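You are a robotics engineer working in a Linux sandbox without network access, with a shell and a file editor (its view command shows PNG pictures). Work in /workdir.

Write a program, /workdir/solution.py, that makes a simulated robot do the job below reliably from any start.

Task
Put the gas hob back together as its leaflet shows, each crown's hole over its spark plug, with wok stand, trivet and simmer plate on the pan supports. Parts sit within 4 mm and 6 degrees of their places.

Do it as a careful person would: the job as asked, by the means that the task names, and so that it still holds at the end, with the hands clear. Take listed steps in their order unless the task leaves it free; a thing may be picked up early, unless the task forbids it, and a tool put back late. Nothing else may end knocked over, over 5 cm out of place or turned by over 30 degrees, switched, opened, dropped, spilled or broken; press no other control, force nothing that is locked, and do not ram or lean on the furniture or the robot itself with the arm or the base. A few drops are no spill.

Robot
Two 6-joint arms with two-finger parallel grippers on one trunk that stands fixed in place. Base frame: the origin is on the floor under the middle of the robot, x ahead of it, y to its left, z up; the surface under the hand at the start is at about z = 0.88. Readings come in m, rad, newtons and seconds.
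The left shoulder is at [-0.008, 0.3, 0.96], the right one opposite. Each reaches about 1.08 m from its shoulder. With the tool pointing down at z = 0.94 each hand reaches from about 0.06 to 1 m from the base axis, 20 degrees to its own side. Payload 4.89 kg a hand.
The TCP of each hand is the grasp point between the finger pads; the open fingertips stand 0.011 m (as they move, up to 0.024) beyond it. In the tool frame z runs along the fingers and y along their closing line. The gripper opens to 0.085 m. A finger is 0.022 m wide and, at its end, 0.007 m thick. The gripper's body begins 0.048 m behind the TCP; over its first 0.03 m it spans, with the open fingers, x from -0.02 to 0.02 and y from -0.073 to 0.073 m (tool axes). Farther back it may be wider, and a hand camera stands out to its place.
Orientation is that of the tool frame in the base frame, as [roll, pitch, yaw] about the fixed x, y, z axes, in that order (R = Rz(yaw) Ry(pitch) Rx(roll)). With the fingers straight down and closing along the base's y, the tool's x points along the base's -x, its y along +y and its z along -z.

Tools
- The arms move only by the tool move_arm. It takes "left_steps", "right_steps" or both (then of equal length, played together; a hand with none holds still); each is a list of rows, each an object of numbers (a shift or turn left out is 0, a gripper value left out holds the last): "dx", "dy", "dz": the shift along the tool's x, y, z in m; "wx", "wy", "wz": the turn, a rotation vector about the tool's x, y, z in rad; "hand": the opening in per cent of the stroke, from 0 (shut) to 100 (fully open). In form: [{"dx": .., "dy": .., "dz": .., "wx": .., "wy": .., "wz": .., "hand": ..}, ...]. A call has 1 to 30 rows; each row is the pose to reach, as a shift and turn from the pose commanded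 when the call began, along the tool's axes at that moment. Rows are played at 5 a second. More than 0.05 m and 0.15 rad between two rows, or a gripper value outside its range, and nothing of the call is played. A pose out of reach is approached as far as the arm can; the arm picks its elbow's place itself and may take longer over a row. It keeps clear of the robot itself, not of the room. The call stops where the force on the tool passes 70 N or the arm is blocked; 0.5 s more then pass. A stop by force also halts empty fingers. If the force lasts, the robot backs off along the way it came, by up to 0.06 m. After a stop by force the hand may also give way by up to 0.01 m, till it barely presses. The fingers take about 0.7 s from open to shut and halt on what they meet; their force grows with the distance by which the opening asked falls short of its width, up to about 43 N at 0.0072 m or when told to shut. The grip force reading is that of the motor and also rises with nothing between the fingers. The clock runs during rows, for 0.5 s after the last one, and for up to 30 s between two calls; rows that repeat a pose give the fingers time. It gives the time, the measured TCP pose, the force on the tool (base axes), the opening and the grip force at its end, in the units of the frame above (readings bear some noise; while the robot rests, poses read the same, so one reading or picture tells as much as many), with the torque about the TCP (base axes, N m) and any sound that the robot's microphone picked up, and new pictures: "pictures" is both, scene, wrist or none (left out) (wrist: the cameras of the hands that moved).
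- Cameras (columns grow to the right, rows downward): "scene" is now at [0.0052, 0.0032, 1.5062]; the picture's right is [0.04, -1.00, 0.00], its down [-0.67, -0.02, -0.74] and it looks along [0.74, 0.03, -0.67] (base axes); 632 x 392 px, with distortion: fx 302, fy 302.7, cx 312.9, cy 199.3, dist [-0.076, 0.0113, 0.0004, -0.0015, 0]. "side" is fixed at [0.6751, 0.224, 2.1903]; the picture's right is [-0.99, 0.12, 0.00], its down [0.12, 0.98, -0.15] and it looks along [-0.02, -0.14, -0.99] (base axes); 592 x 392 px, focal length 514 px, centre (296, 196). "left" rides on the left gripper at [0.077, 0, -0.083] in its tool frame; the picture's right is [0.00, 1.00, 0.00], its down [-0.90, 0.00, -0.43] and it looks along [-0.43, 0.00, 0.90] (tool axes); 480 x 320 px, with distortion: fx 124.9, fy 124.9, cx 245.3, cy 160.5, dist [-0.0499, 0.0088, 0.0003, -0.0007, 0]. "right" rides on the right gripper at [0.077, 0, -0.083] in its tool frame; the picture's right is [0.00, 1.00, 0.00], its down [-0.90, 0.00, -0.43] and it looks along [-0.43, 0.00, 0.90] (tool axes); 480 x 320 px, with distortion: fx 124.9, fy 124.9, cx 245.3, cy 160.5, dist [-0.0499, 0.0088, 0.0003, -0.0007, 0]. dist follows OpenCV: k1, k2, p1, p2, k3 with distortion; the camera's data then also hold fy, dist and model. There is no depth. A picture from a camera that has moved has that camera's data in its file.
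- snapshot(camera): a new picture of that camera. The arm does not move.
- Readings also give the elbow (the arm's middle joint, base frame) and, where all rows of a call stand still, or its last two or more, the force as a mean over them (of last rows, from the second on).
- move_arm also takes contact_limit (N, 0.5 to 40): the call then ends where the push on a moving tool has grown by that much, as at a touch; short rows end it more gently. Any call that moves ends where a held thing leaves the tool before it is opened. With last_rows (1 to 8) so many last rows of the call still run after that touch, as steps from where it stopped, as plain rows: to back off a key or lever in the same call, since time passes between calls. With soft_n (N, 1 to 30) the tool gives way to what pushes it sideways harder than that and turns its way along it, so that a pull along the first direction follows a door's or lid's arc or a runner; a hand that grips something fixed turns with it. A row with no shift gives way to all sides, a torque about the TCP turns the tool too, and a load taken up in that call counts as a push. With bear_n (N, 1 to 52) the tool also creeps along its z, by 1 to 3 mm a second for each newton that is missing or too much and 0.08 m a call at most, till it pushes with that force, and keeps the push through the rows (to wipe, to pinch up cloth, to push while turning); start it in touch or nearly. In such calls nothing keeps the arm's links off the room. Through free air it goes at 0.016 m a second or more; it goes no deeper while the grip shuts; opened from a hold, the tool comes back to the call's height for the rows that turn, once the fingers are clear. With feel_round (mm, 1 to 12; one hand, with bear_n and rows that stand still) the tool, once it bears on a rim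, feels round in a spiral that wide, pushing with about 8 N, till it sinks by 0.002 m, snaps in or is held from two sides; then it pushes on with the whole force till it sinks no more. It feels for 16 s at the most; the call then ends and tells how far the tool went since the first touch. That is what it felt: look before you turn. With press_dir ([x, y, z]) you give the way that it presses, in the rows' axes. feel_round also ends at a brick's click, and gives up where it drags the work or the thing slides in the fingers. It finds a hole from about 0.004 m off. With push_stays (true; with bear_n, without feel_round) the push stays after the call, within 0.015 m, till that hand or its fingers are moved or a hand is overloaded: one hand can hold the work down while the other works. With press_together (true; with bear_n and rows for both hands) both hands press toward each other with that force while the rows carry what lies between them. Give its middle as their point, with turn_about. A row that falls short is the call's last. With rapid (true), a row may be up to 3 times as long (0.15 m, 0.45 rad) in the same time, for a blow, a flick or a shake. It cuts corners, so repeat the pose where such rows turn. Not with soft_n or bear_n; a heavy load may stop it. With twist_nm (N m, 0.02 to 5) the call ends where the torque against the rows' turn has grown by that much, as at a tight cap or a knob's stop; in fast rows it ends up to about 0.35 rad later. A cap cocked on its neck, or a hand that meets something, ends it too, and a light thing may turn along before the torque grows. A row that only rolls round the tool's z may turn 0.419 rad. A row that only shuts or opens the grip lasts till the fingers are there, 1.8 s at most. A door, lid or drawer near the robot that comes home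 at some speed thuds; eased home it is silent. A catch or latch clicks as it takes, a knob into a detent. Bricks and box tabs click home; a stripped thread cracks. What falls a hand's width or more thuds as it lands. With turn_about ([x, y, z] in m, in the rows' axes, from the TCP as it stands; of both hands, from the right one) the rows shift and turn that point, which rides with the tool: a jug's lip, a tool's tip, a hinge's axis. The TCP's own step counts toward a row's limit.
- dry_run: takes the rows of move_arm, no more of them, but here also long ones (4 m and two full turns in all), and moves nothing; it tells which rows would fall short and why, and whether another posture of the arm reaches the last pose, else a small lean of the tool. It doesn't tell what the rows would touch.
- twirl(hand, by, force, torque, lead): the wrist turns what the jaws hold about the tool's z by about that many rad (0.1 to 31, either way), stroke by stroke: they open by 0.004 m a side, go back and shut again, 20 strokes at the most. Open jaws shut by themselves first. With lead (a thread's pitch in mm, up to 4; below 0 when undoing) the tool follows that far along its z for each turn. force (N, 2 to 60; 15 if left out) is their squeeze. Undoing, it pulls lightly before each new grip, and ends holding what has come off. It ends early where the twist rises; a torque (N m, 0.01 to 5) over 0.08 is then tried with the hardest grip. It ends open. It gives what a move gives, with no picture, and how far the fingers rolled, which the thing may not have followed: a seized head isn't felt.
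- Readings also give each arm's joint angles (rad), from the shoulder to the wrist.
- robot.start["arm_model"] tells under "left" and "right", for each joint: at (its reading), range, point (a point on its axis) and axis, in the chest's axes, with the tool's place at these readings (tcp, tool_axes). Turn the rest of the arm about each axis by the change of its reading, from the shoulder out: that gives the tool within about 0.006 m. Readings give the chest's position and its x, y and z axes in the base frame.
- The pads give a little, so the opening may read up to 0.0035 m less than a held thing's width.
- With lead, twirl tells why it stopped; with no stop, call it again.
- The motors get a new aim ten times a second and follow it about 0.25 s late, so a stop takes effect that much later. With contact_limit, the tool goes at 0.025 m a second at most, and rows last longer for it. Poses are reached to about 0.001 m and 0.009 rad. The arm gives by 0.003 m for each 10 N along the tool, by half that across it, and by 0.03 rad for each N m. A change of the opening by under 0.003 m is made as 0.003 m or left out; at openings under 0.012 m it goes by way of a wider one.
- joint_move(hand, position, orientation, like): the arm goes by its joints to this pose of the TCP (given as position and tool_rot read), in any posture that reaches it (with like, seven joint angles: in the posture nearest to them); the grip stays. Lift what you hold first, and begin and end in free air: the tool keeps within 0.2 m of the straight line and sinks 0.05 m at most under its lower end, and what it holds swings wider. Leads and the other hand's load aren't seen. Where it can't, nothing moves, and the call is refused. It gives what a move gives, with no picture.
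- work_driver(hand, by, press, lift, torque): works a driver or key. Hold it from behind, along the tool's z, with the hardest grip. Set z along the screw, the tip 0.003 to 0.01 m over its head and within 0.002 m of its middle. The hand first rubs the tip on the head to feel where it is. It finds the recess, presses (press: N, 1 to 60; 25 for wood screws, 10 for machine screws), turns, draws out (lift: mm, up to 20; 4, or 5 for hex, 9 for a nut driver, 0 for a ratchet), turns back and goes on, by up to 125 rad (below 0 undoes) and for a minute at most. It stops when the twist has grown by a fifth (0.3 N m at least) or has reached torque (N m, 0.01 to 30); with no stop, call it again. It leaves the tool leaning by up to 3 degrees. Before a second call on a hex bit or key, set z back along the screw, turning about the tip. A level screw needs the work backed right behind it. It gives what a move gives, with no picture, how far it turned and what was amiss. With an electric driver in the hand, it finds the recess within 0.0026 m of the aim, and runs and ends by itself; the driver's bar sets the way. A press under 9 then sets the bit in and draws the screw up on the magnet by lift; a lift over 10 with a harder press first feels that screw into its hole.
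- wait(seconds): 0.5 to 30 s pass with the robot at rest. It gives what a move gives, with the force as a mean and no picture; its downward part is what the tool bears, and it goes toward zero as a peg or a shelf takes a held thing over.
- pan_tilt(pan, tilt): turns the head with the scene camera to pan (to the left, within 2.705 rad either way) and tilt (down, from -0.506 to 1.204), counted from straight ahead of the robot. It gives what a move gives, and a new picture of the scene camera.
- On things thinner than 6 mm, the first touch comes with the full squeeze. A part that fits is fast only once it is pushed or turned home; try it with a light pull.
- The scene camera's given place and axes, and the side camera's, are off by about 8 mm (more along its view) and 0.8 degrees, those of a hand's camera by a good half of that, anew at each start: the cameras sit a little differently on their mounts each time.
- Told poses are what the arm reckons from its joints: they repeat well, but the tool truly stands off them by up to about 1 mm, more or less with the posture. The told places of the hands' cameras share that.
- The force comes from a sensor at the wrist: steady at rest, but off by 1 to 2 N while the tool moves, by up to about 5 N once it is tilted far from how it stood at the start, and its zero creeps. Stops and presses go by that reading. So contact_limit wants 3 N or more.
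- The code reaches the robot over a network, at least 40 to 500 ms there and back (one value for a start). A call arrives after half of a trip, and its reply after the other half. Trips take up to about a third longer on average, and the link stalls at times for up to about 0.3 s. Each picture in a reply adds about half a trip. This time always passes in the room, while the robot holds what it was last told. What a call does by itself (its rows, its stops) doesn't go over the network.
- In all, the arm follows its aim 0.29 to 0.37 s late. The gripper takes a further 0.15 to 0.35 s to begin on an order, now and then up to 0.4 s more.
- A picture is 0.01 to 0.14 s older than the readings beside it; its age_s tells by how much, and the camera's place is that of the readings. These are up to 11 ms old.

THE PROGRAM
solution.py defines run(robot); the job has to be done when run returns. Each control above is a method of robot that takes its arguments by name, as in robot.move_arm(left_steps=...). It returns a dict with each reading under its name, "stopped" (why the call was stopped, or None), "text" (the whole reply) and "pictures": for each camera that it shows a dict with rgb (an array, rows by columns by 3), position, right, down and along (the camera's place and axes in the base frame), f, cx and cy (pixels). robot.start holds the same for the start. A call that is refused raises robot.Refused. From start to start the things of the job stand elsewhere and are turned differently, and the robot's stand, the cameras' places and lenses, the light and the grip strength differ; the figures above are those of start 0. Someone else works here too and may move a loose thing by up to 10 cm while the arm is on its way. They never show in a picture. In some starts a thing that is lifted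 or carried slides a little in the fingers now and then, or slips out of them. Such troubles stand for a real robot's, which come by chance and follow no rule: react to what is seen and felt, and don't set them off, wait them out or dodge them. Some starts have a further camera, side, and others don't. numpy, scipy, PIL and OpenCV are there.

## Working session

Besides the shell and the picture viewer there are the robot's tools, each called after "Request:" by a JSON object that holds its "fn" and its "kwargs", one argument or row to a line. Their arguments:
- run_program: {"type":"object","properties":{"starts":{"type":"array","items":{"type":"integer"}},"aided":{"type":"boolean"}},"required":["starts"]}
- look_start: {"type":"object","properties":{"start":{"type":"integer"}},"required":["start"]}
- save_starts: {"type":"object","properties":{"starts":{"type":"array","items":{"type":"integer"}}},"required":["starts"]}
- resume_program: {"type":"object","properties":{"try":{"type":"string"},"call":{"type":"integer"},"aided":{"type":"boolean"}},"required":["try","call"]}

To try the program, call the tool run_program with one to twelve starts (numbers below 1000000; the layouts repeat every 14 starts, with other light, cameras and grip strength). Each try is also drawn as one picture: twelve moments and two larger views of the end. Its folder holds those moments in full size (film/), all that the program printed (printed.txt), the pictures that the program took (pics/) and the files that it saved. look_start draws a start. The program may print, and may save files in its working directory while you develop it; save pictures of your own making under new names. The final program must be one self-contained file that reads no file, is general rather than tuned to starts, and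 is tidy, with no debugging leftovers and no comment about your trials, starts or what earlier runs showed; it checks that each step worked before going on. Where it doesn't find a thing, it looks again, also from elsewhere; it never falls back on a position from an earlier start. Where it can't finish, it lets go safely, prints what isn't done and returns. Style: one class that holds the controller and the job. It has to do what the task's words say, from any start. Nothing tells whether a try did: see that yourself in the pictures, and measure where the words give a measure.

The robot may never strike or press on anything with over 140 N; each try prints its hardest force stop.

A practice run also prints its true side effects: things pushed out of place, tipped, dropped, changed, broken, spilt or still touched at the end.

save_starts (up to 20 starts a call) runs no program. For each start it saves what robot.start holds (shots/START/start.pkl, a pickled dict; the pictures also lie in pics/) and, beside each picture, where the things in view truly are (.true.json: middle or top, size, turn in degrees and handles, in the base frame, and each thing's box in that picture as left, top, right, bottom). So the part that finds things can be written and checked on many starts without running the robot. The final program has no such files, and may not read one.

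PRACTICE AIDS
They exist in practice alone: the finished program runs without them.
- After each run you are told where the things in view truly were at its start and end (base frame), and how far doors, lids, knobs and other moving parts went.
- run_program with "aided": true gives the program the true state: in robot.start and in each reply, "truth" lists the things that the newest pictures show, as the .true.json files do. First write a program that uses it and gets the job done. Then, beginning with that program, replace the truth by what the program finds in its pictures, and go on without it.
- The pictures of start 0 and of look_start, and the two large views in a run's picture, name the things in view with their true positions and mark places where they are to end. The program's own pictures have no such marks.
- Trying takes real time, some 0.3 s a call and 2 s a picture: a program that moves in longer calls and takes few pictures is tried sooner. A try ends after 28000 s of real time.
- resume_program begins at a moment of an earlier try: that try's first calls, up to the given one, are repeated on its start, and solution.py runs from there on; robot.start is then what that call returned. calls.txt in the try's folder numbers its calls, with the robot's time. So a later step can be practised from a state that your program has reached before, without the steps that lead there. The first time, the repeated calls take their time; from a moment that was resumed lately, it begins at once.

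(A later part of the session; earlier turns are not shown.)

View /workdir/v/s0.png

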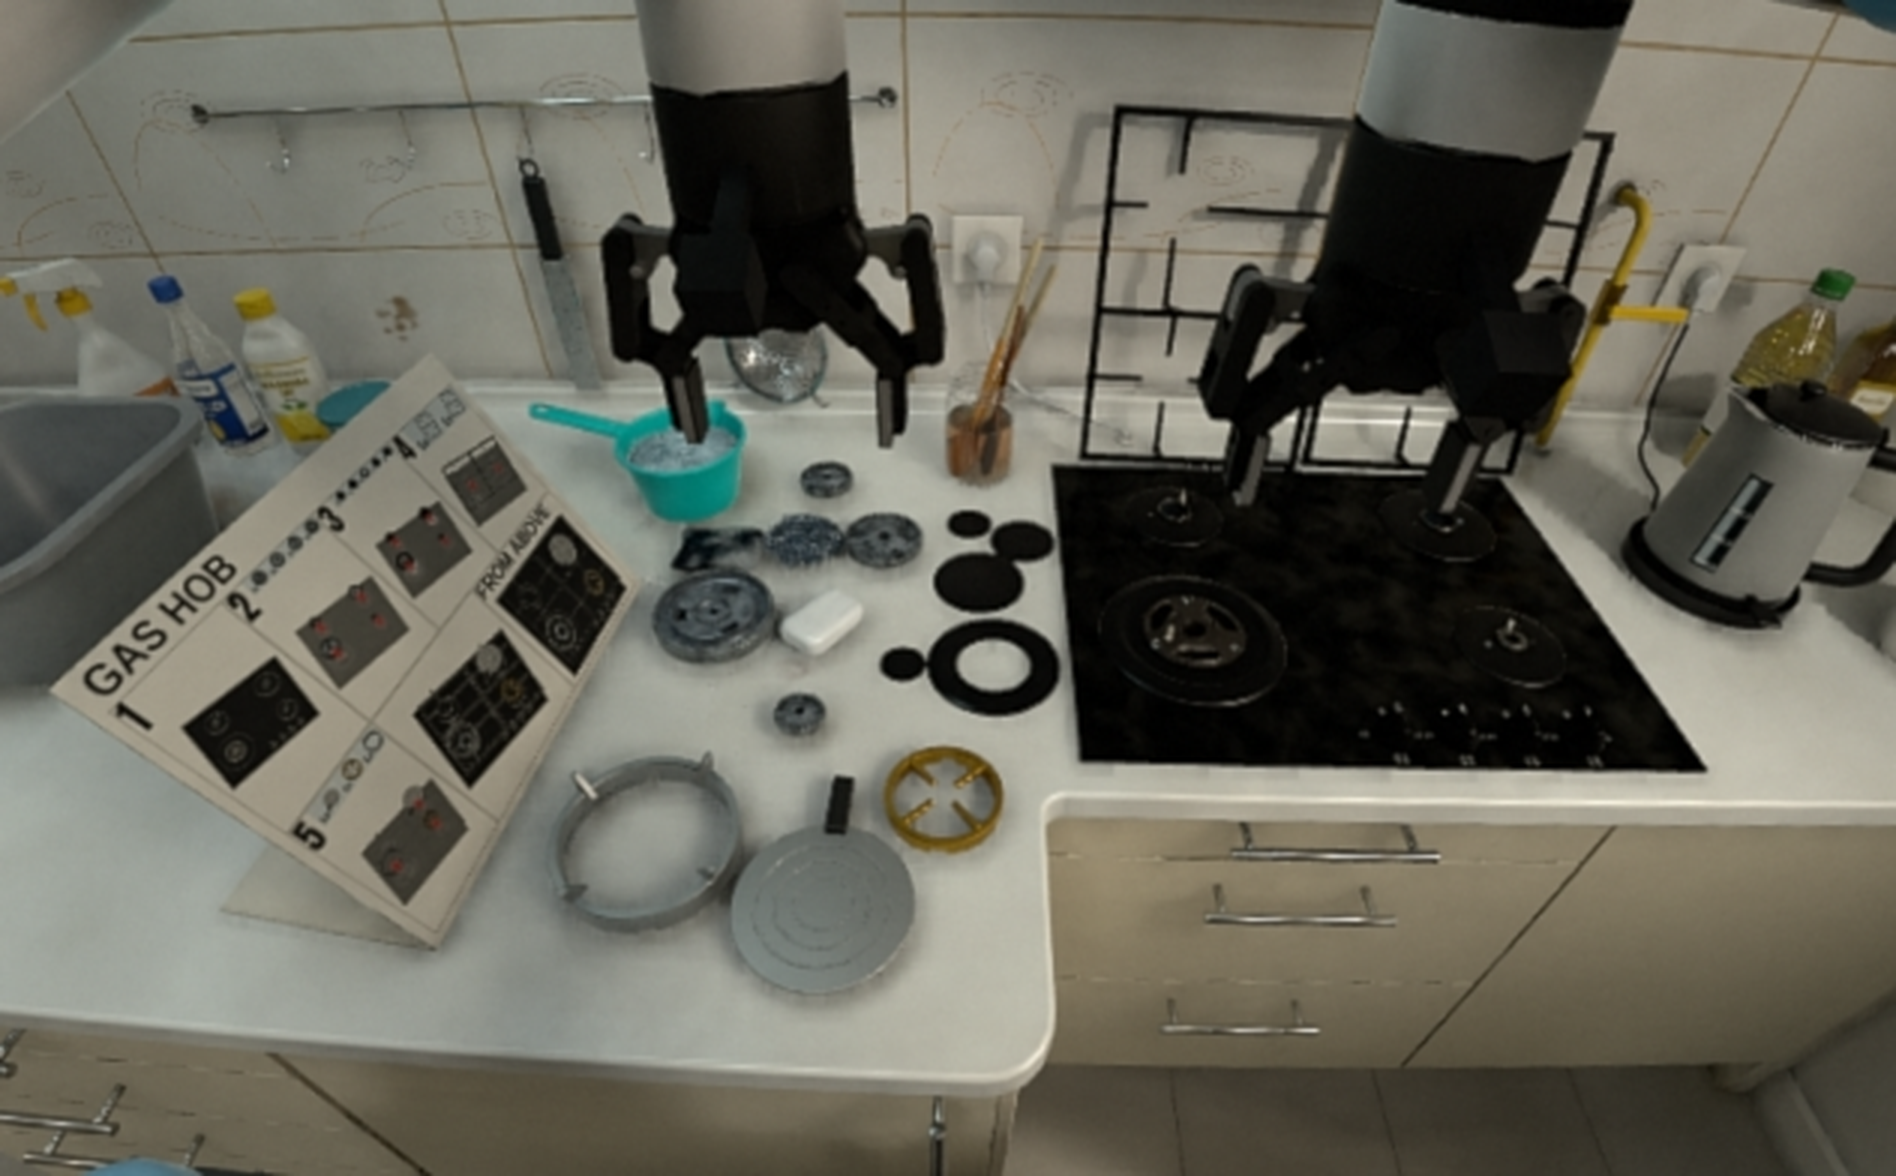

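View /workdir/v/s0side.png

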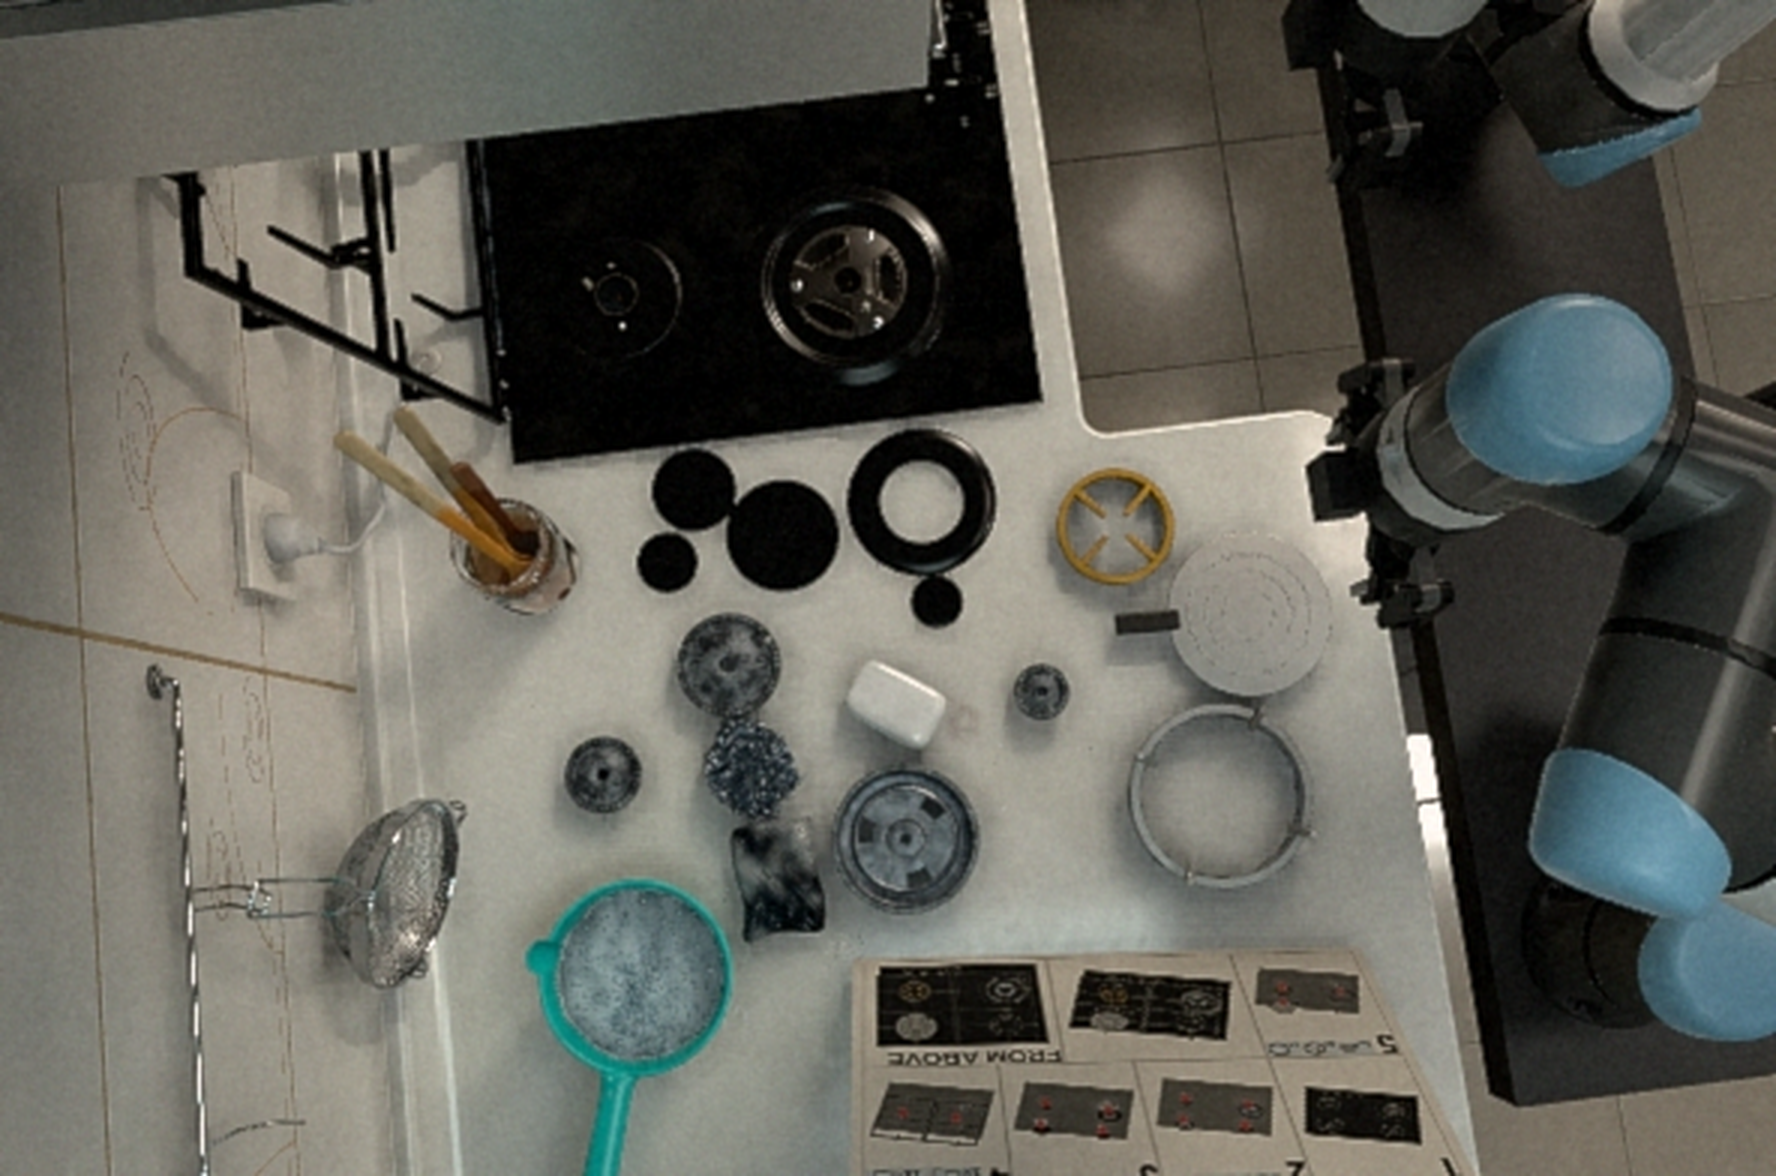

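View /workdir/v/scene_0.png

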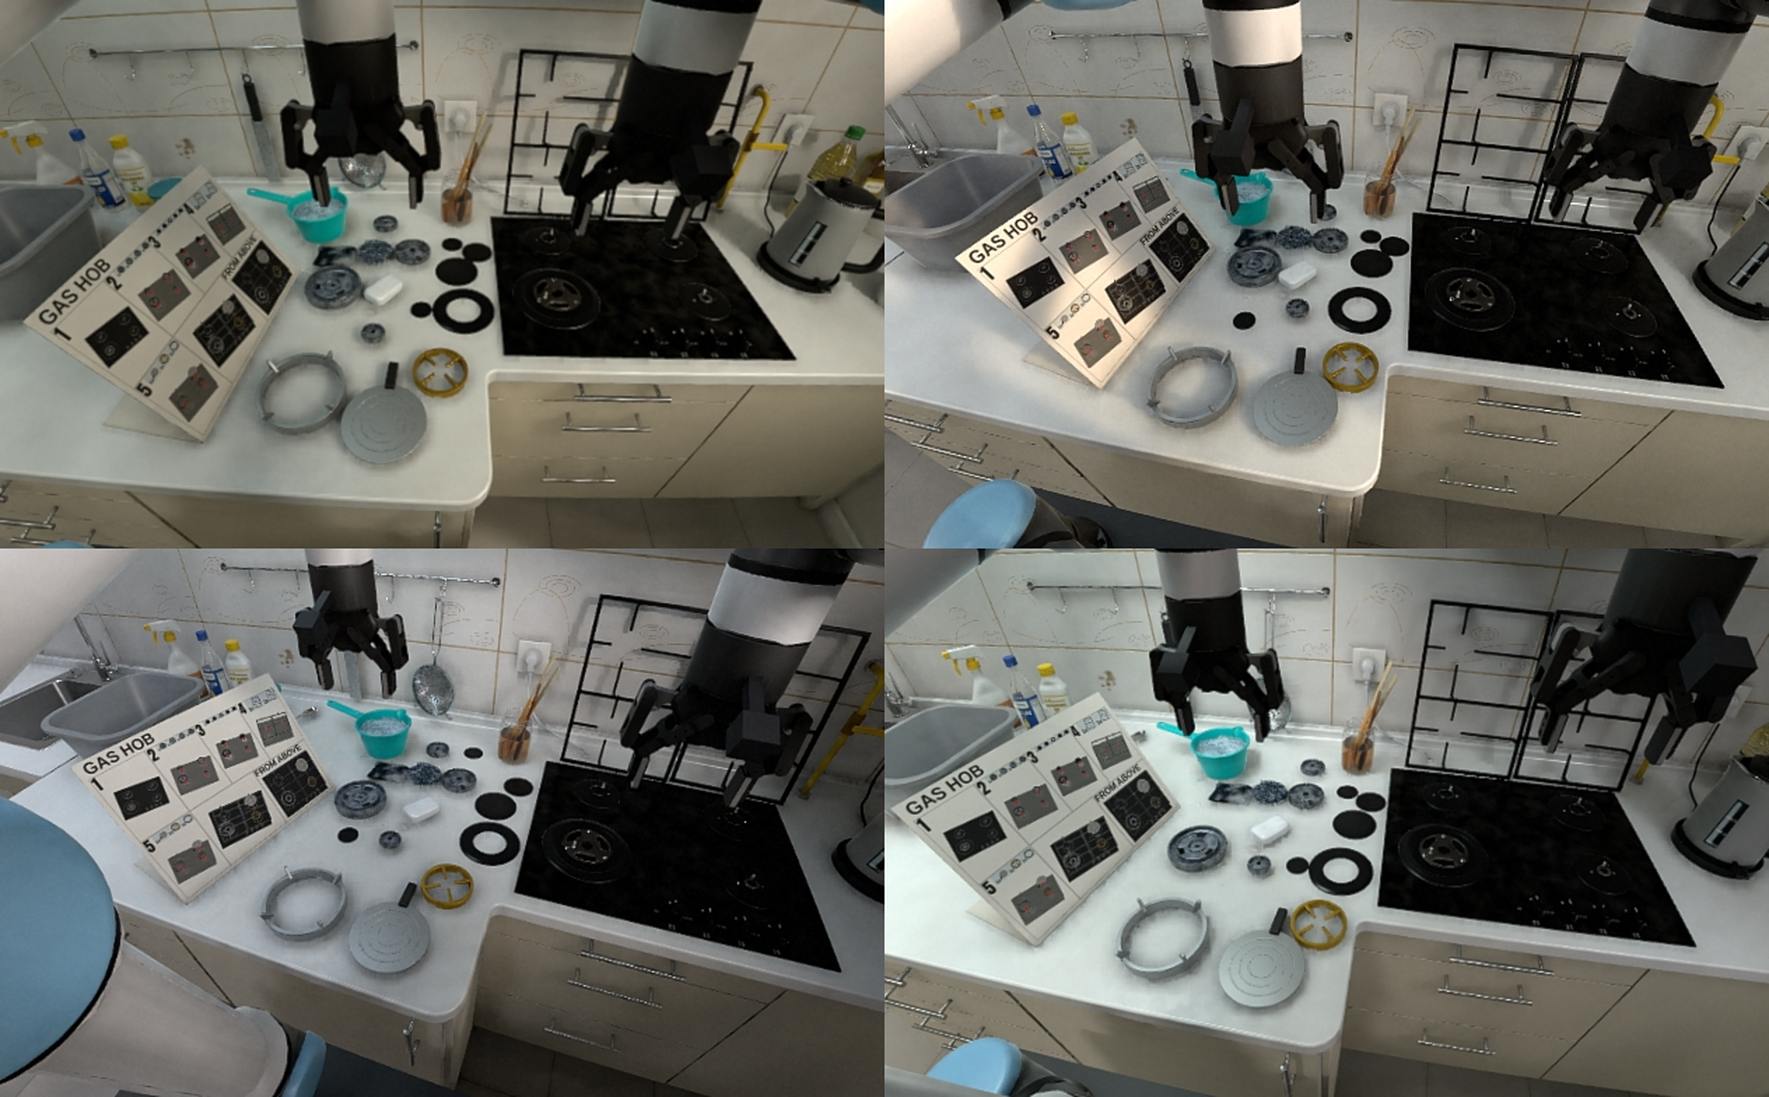

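View /workdir/v/scene_4.png

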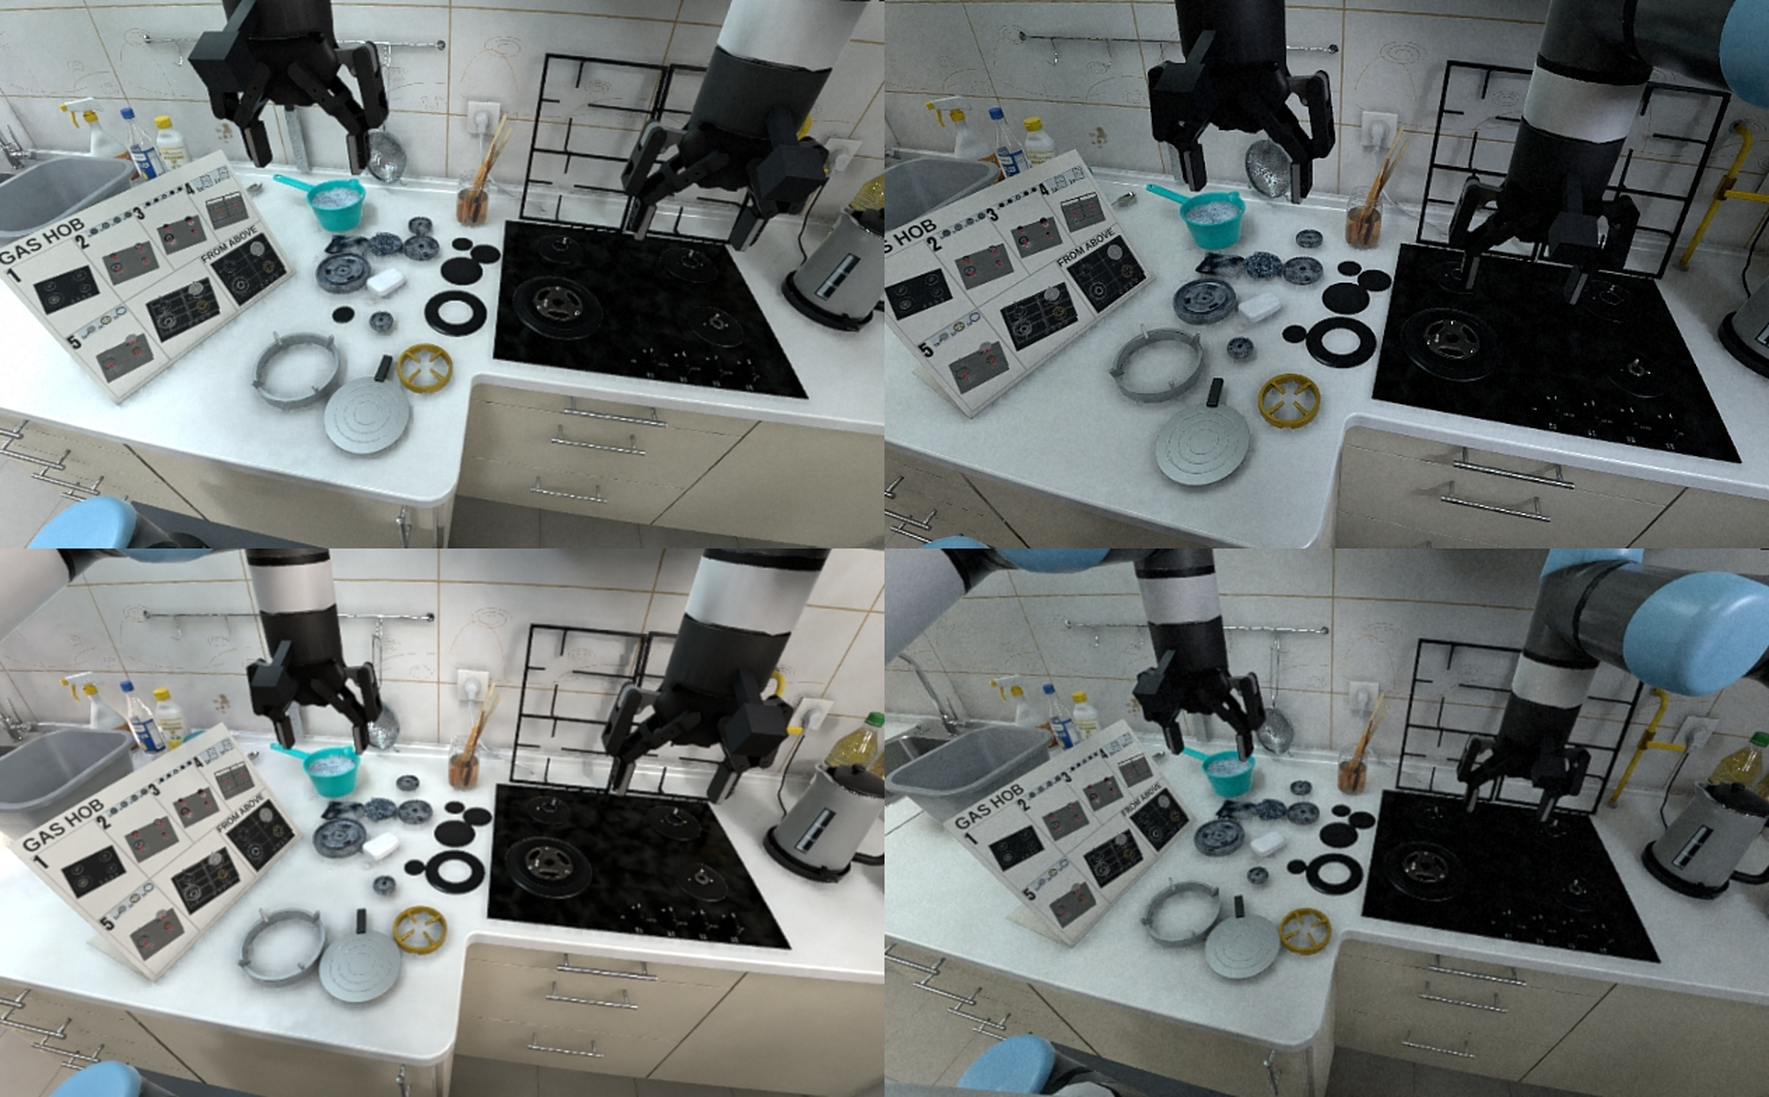

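View /workdir/v/scene_8.png

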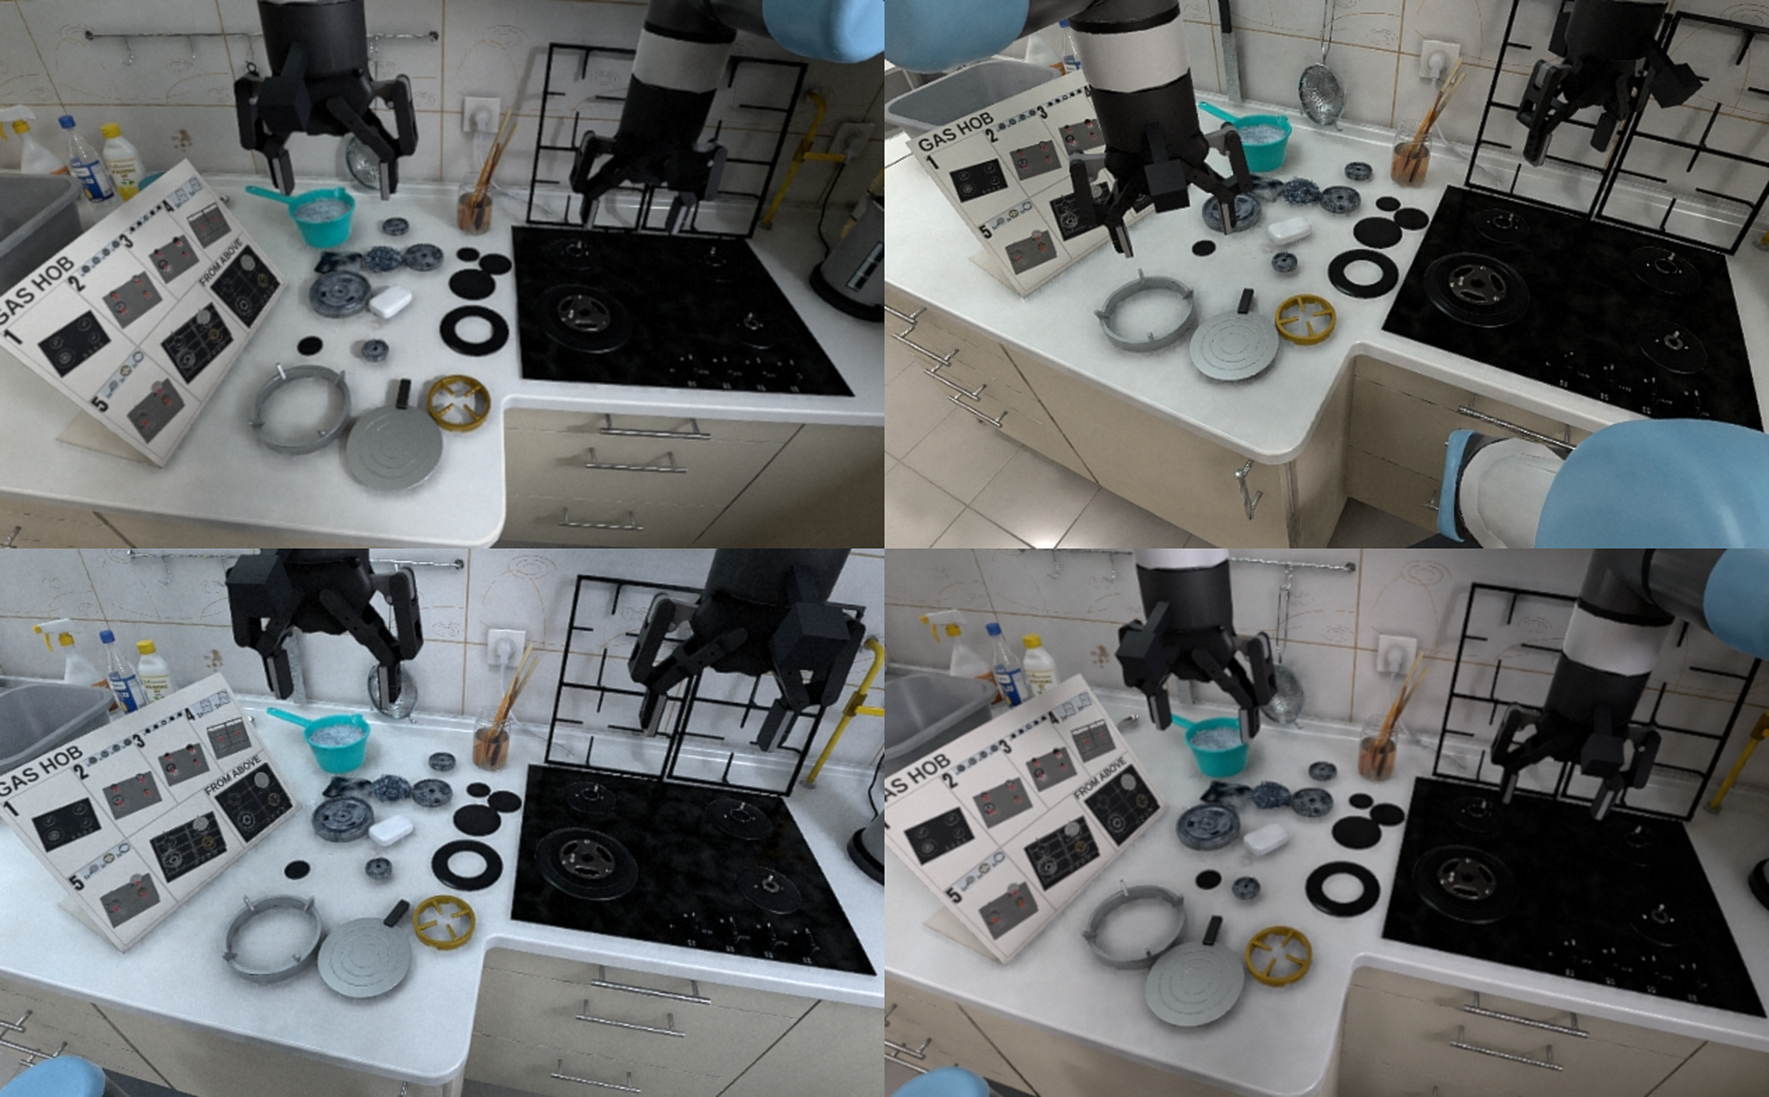

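```bash
cd /workdir; python3 -c "
import json,pickle,glob
import numpy as np
T={}
for s in range(14):
    d=pickle.load(open(f'shots/{s}/start.pkl','rb'))
    print(s,list(d['pictures']),d['left_position'],d['right_position'],d['chest position'],d['head pan, tilt'], d['pictures']['scene']['f'], d['pictures']['left']['f'])
    th={}
    for f in glob.glob(f'shots/{s}/pics/*.true.json'):
        for t in json.load(open(f))['things']: th[t['name']]=t
    for n,t in th.items(): T.setdefault(n,[]).append((s,t))
for n in sorted(T):
    print(n, set(tuple(t['size']) for s,t in T[n]), len(T[n]))
    print('   ',' | '.join(f\"{t['centre'][0]:.3f},{t['centre'][1]:.3f},{t['centre'][2]:.3f},{t['yaw']:.0f}\"+(f\",t{t['tilt']}\" if t['tilt'] else '') for s,t in T[n]))
"
```

```text
0 ['scene', 'right', 'left', 'side'] [0.378, 0.0871, 1.2928] [0.3482, -0.1703, 1.2858] [0.0001, -0.0001, 0.9599] [0.035, 0.735] 302.0 124.9
1 ['scene', 'right', 'left', 'side'] [0.3642, 0.1345, 1.2603] [0.4196, -0.2202, 1.2546] [0.0, 0.0001, 0.9601] [0.175, 0.74] 295.2 124.9
2 ['scene', 'right', 'left', 'side'] [0.4697, 0.3063, 1.269] [0.3747, -0.1018, 1.2662] [-0.0, 0.0001, 0.9599] [0.332, 0.75] 294.3 124.9
3 ['scene', 'right', 'left', 'side'] [0.4255, 0.209, 1.2646] [0.3478, -0.1728, 1.3305] [-0.0, 0.0001, 0.9601] [0.176, 0.726] 304.5 124.9
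4 ['scene', 'right', 'left', 'side'] [0.3357, 0.1936, 1.3389] [0.3544, -0.1573, 1.2908] [-0.0002, -0.0001, 0.9601] [0.171, 0.733] 294.9 124.9
5 ['scene', 'right', 'left', 'side'] [0.3512, 0.1671, 1.3263] [0.3787, -0.0838, 1.2446] [0.0003, -0.0001, 0.96] [0.227, 0.672] 339.2 124.9
6 ['scene', 'right', 'left', 'side'] [0.4209, 0.2195, 1.2806] [0.355, -0.1558, 1.299] [0.0, -0.0001, 0.9598] [0.162, 0.702] 290.9 124.9
7 ['scene', 'right', 'left', 'side'] [0.4027, 0.2506, 1.2844] [0.4551, -0.1315, 1.2157] [-0.0, 0.0, 0.9601] [0.216, 0.677] 275.6 124.9
8 ['scene', 'right', 'left', 'side'] [0.3668, 0.1258, 1.3036] [0.4415, -0.1727, 1.2369] [0.0001, -0.0001, 0.96] [0.065, 0.703] 332.9 124.9
9 ['scene', 'right', 'left', 'side'] [0.386, -0.0404, 1.2159] [0.3378, -0.4471, 1.2527] [-0.0, 0.0, 0.9599] [-0.368, 0.75] 358.4 124.9
10 ['scene', 'right', 'left', 'side'] [0.3453, 0.177, 1.3283] [0.3662, -0.1281, 1.3194] [-0.0001, 0.0, 0.9601] [0.199, 0.728] 339.1 124.9
11 ['scene', 'right', 'left', 'side'] [0.4041, 0.2475, 1.2735] [0.4618, -0.1071, 1.2159] [-0.0001, -0.0, 0.96] [0.258, 0.707] 355.4 124.9
12 ['scene', 'right', 'left', 'side'] [0.3854, -0.042, 1.2777] [0.2726, -0.3875, 1.2452] [-0.0, 0.0, 0.9599] [-0.45, 0.731] 338.0 124.9
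13 ['scene', 'right', 'left', 'side'] [0.4921, 0.2681, 1.2452] [0.502, -0.2493, 1.2162] [0.0002, 0.0001, 0.96] [0.195, 0.716] 281.9 124.9
brass trivet {(0.101, 0.101, 0.016)} 14
    0.454,0.015,0.888,-93 | 0.440,0.048,0.888,-90 | 0.470,0.172,0.888,-106 | 0.436,0.096,0.888,-91 | 0.453,0.117,0.888,-77 | 0.460,0.176,0.888,-78 | 0.451,0.118,0.888,-91 | 0.438,0.147,0.888,-95 | 0.440,0.002,0.888,-91 | 0.518,-0.210,0.888,-139 | 0.468,0.101,0.888,-99 | 0.422,0.190,0.888,-55 | 0.528,-0.208,0.888,-129 | 0.472,0.133,0.888,-92Traceback (most recent call last):
  File "<string>", line 13, in <module>
    print(n, set(tuple(t['size']) for s,t in T[n]), len(T[n]))
             ~~~^^^^^^^^^^^^^^^^^^^^^^^^^^^^^^^^^^
  File "<string>", line 13, in <genexpr>
    print(n, set(tuple(t['size']) for s,t in T[n]), len(T[n]))
                       ~^^^^^^^^
KeyError: 'size'
```

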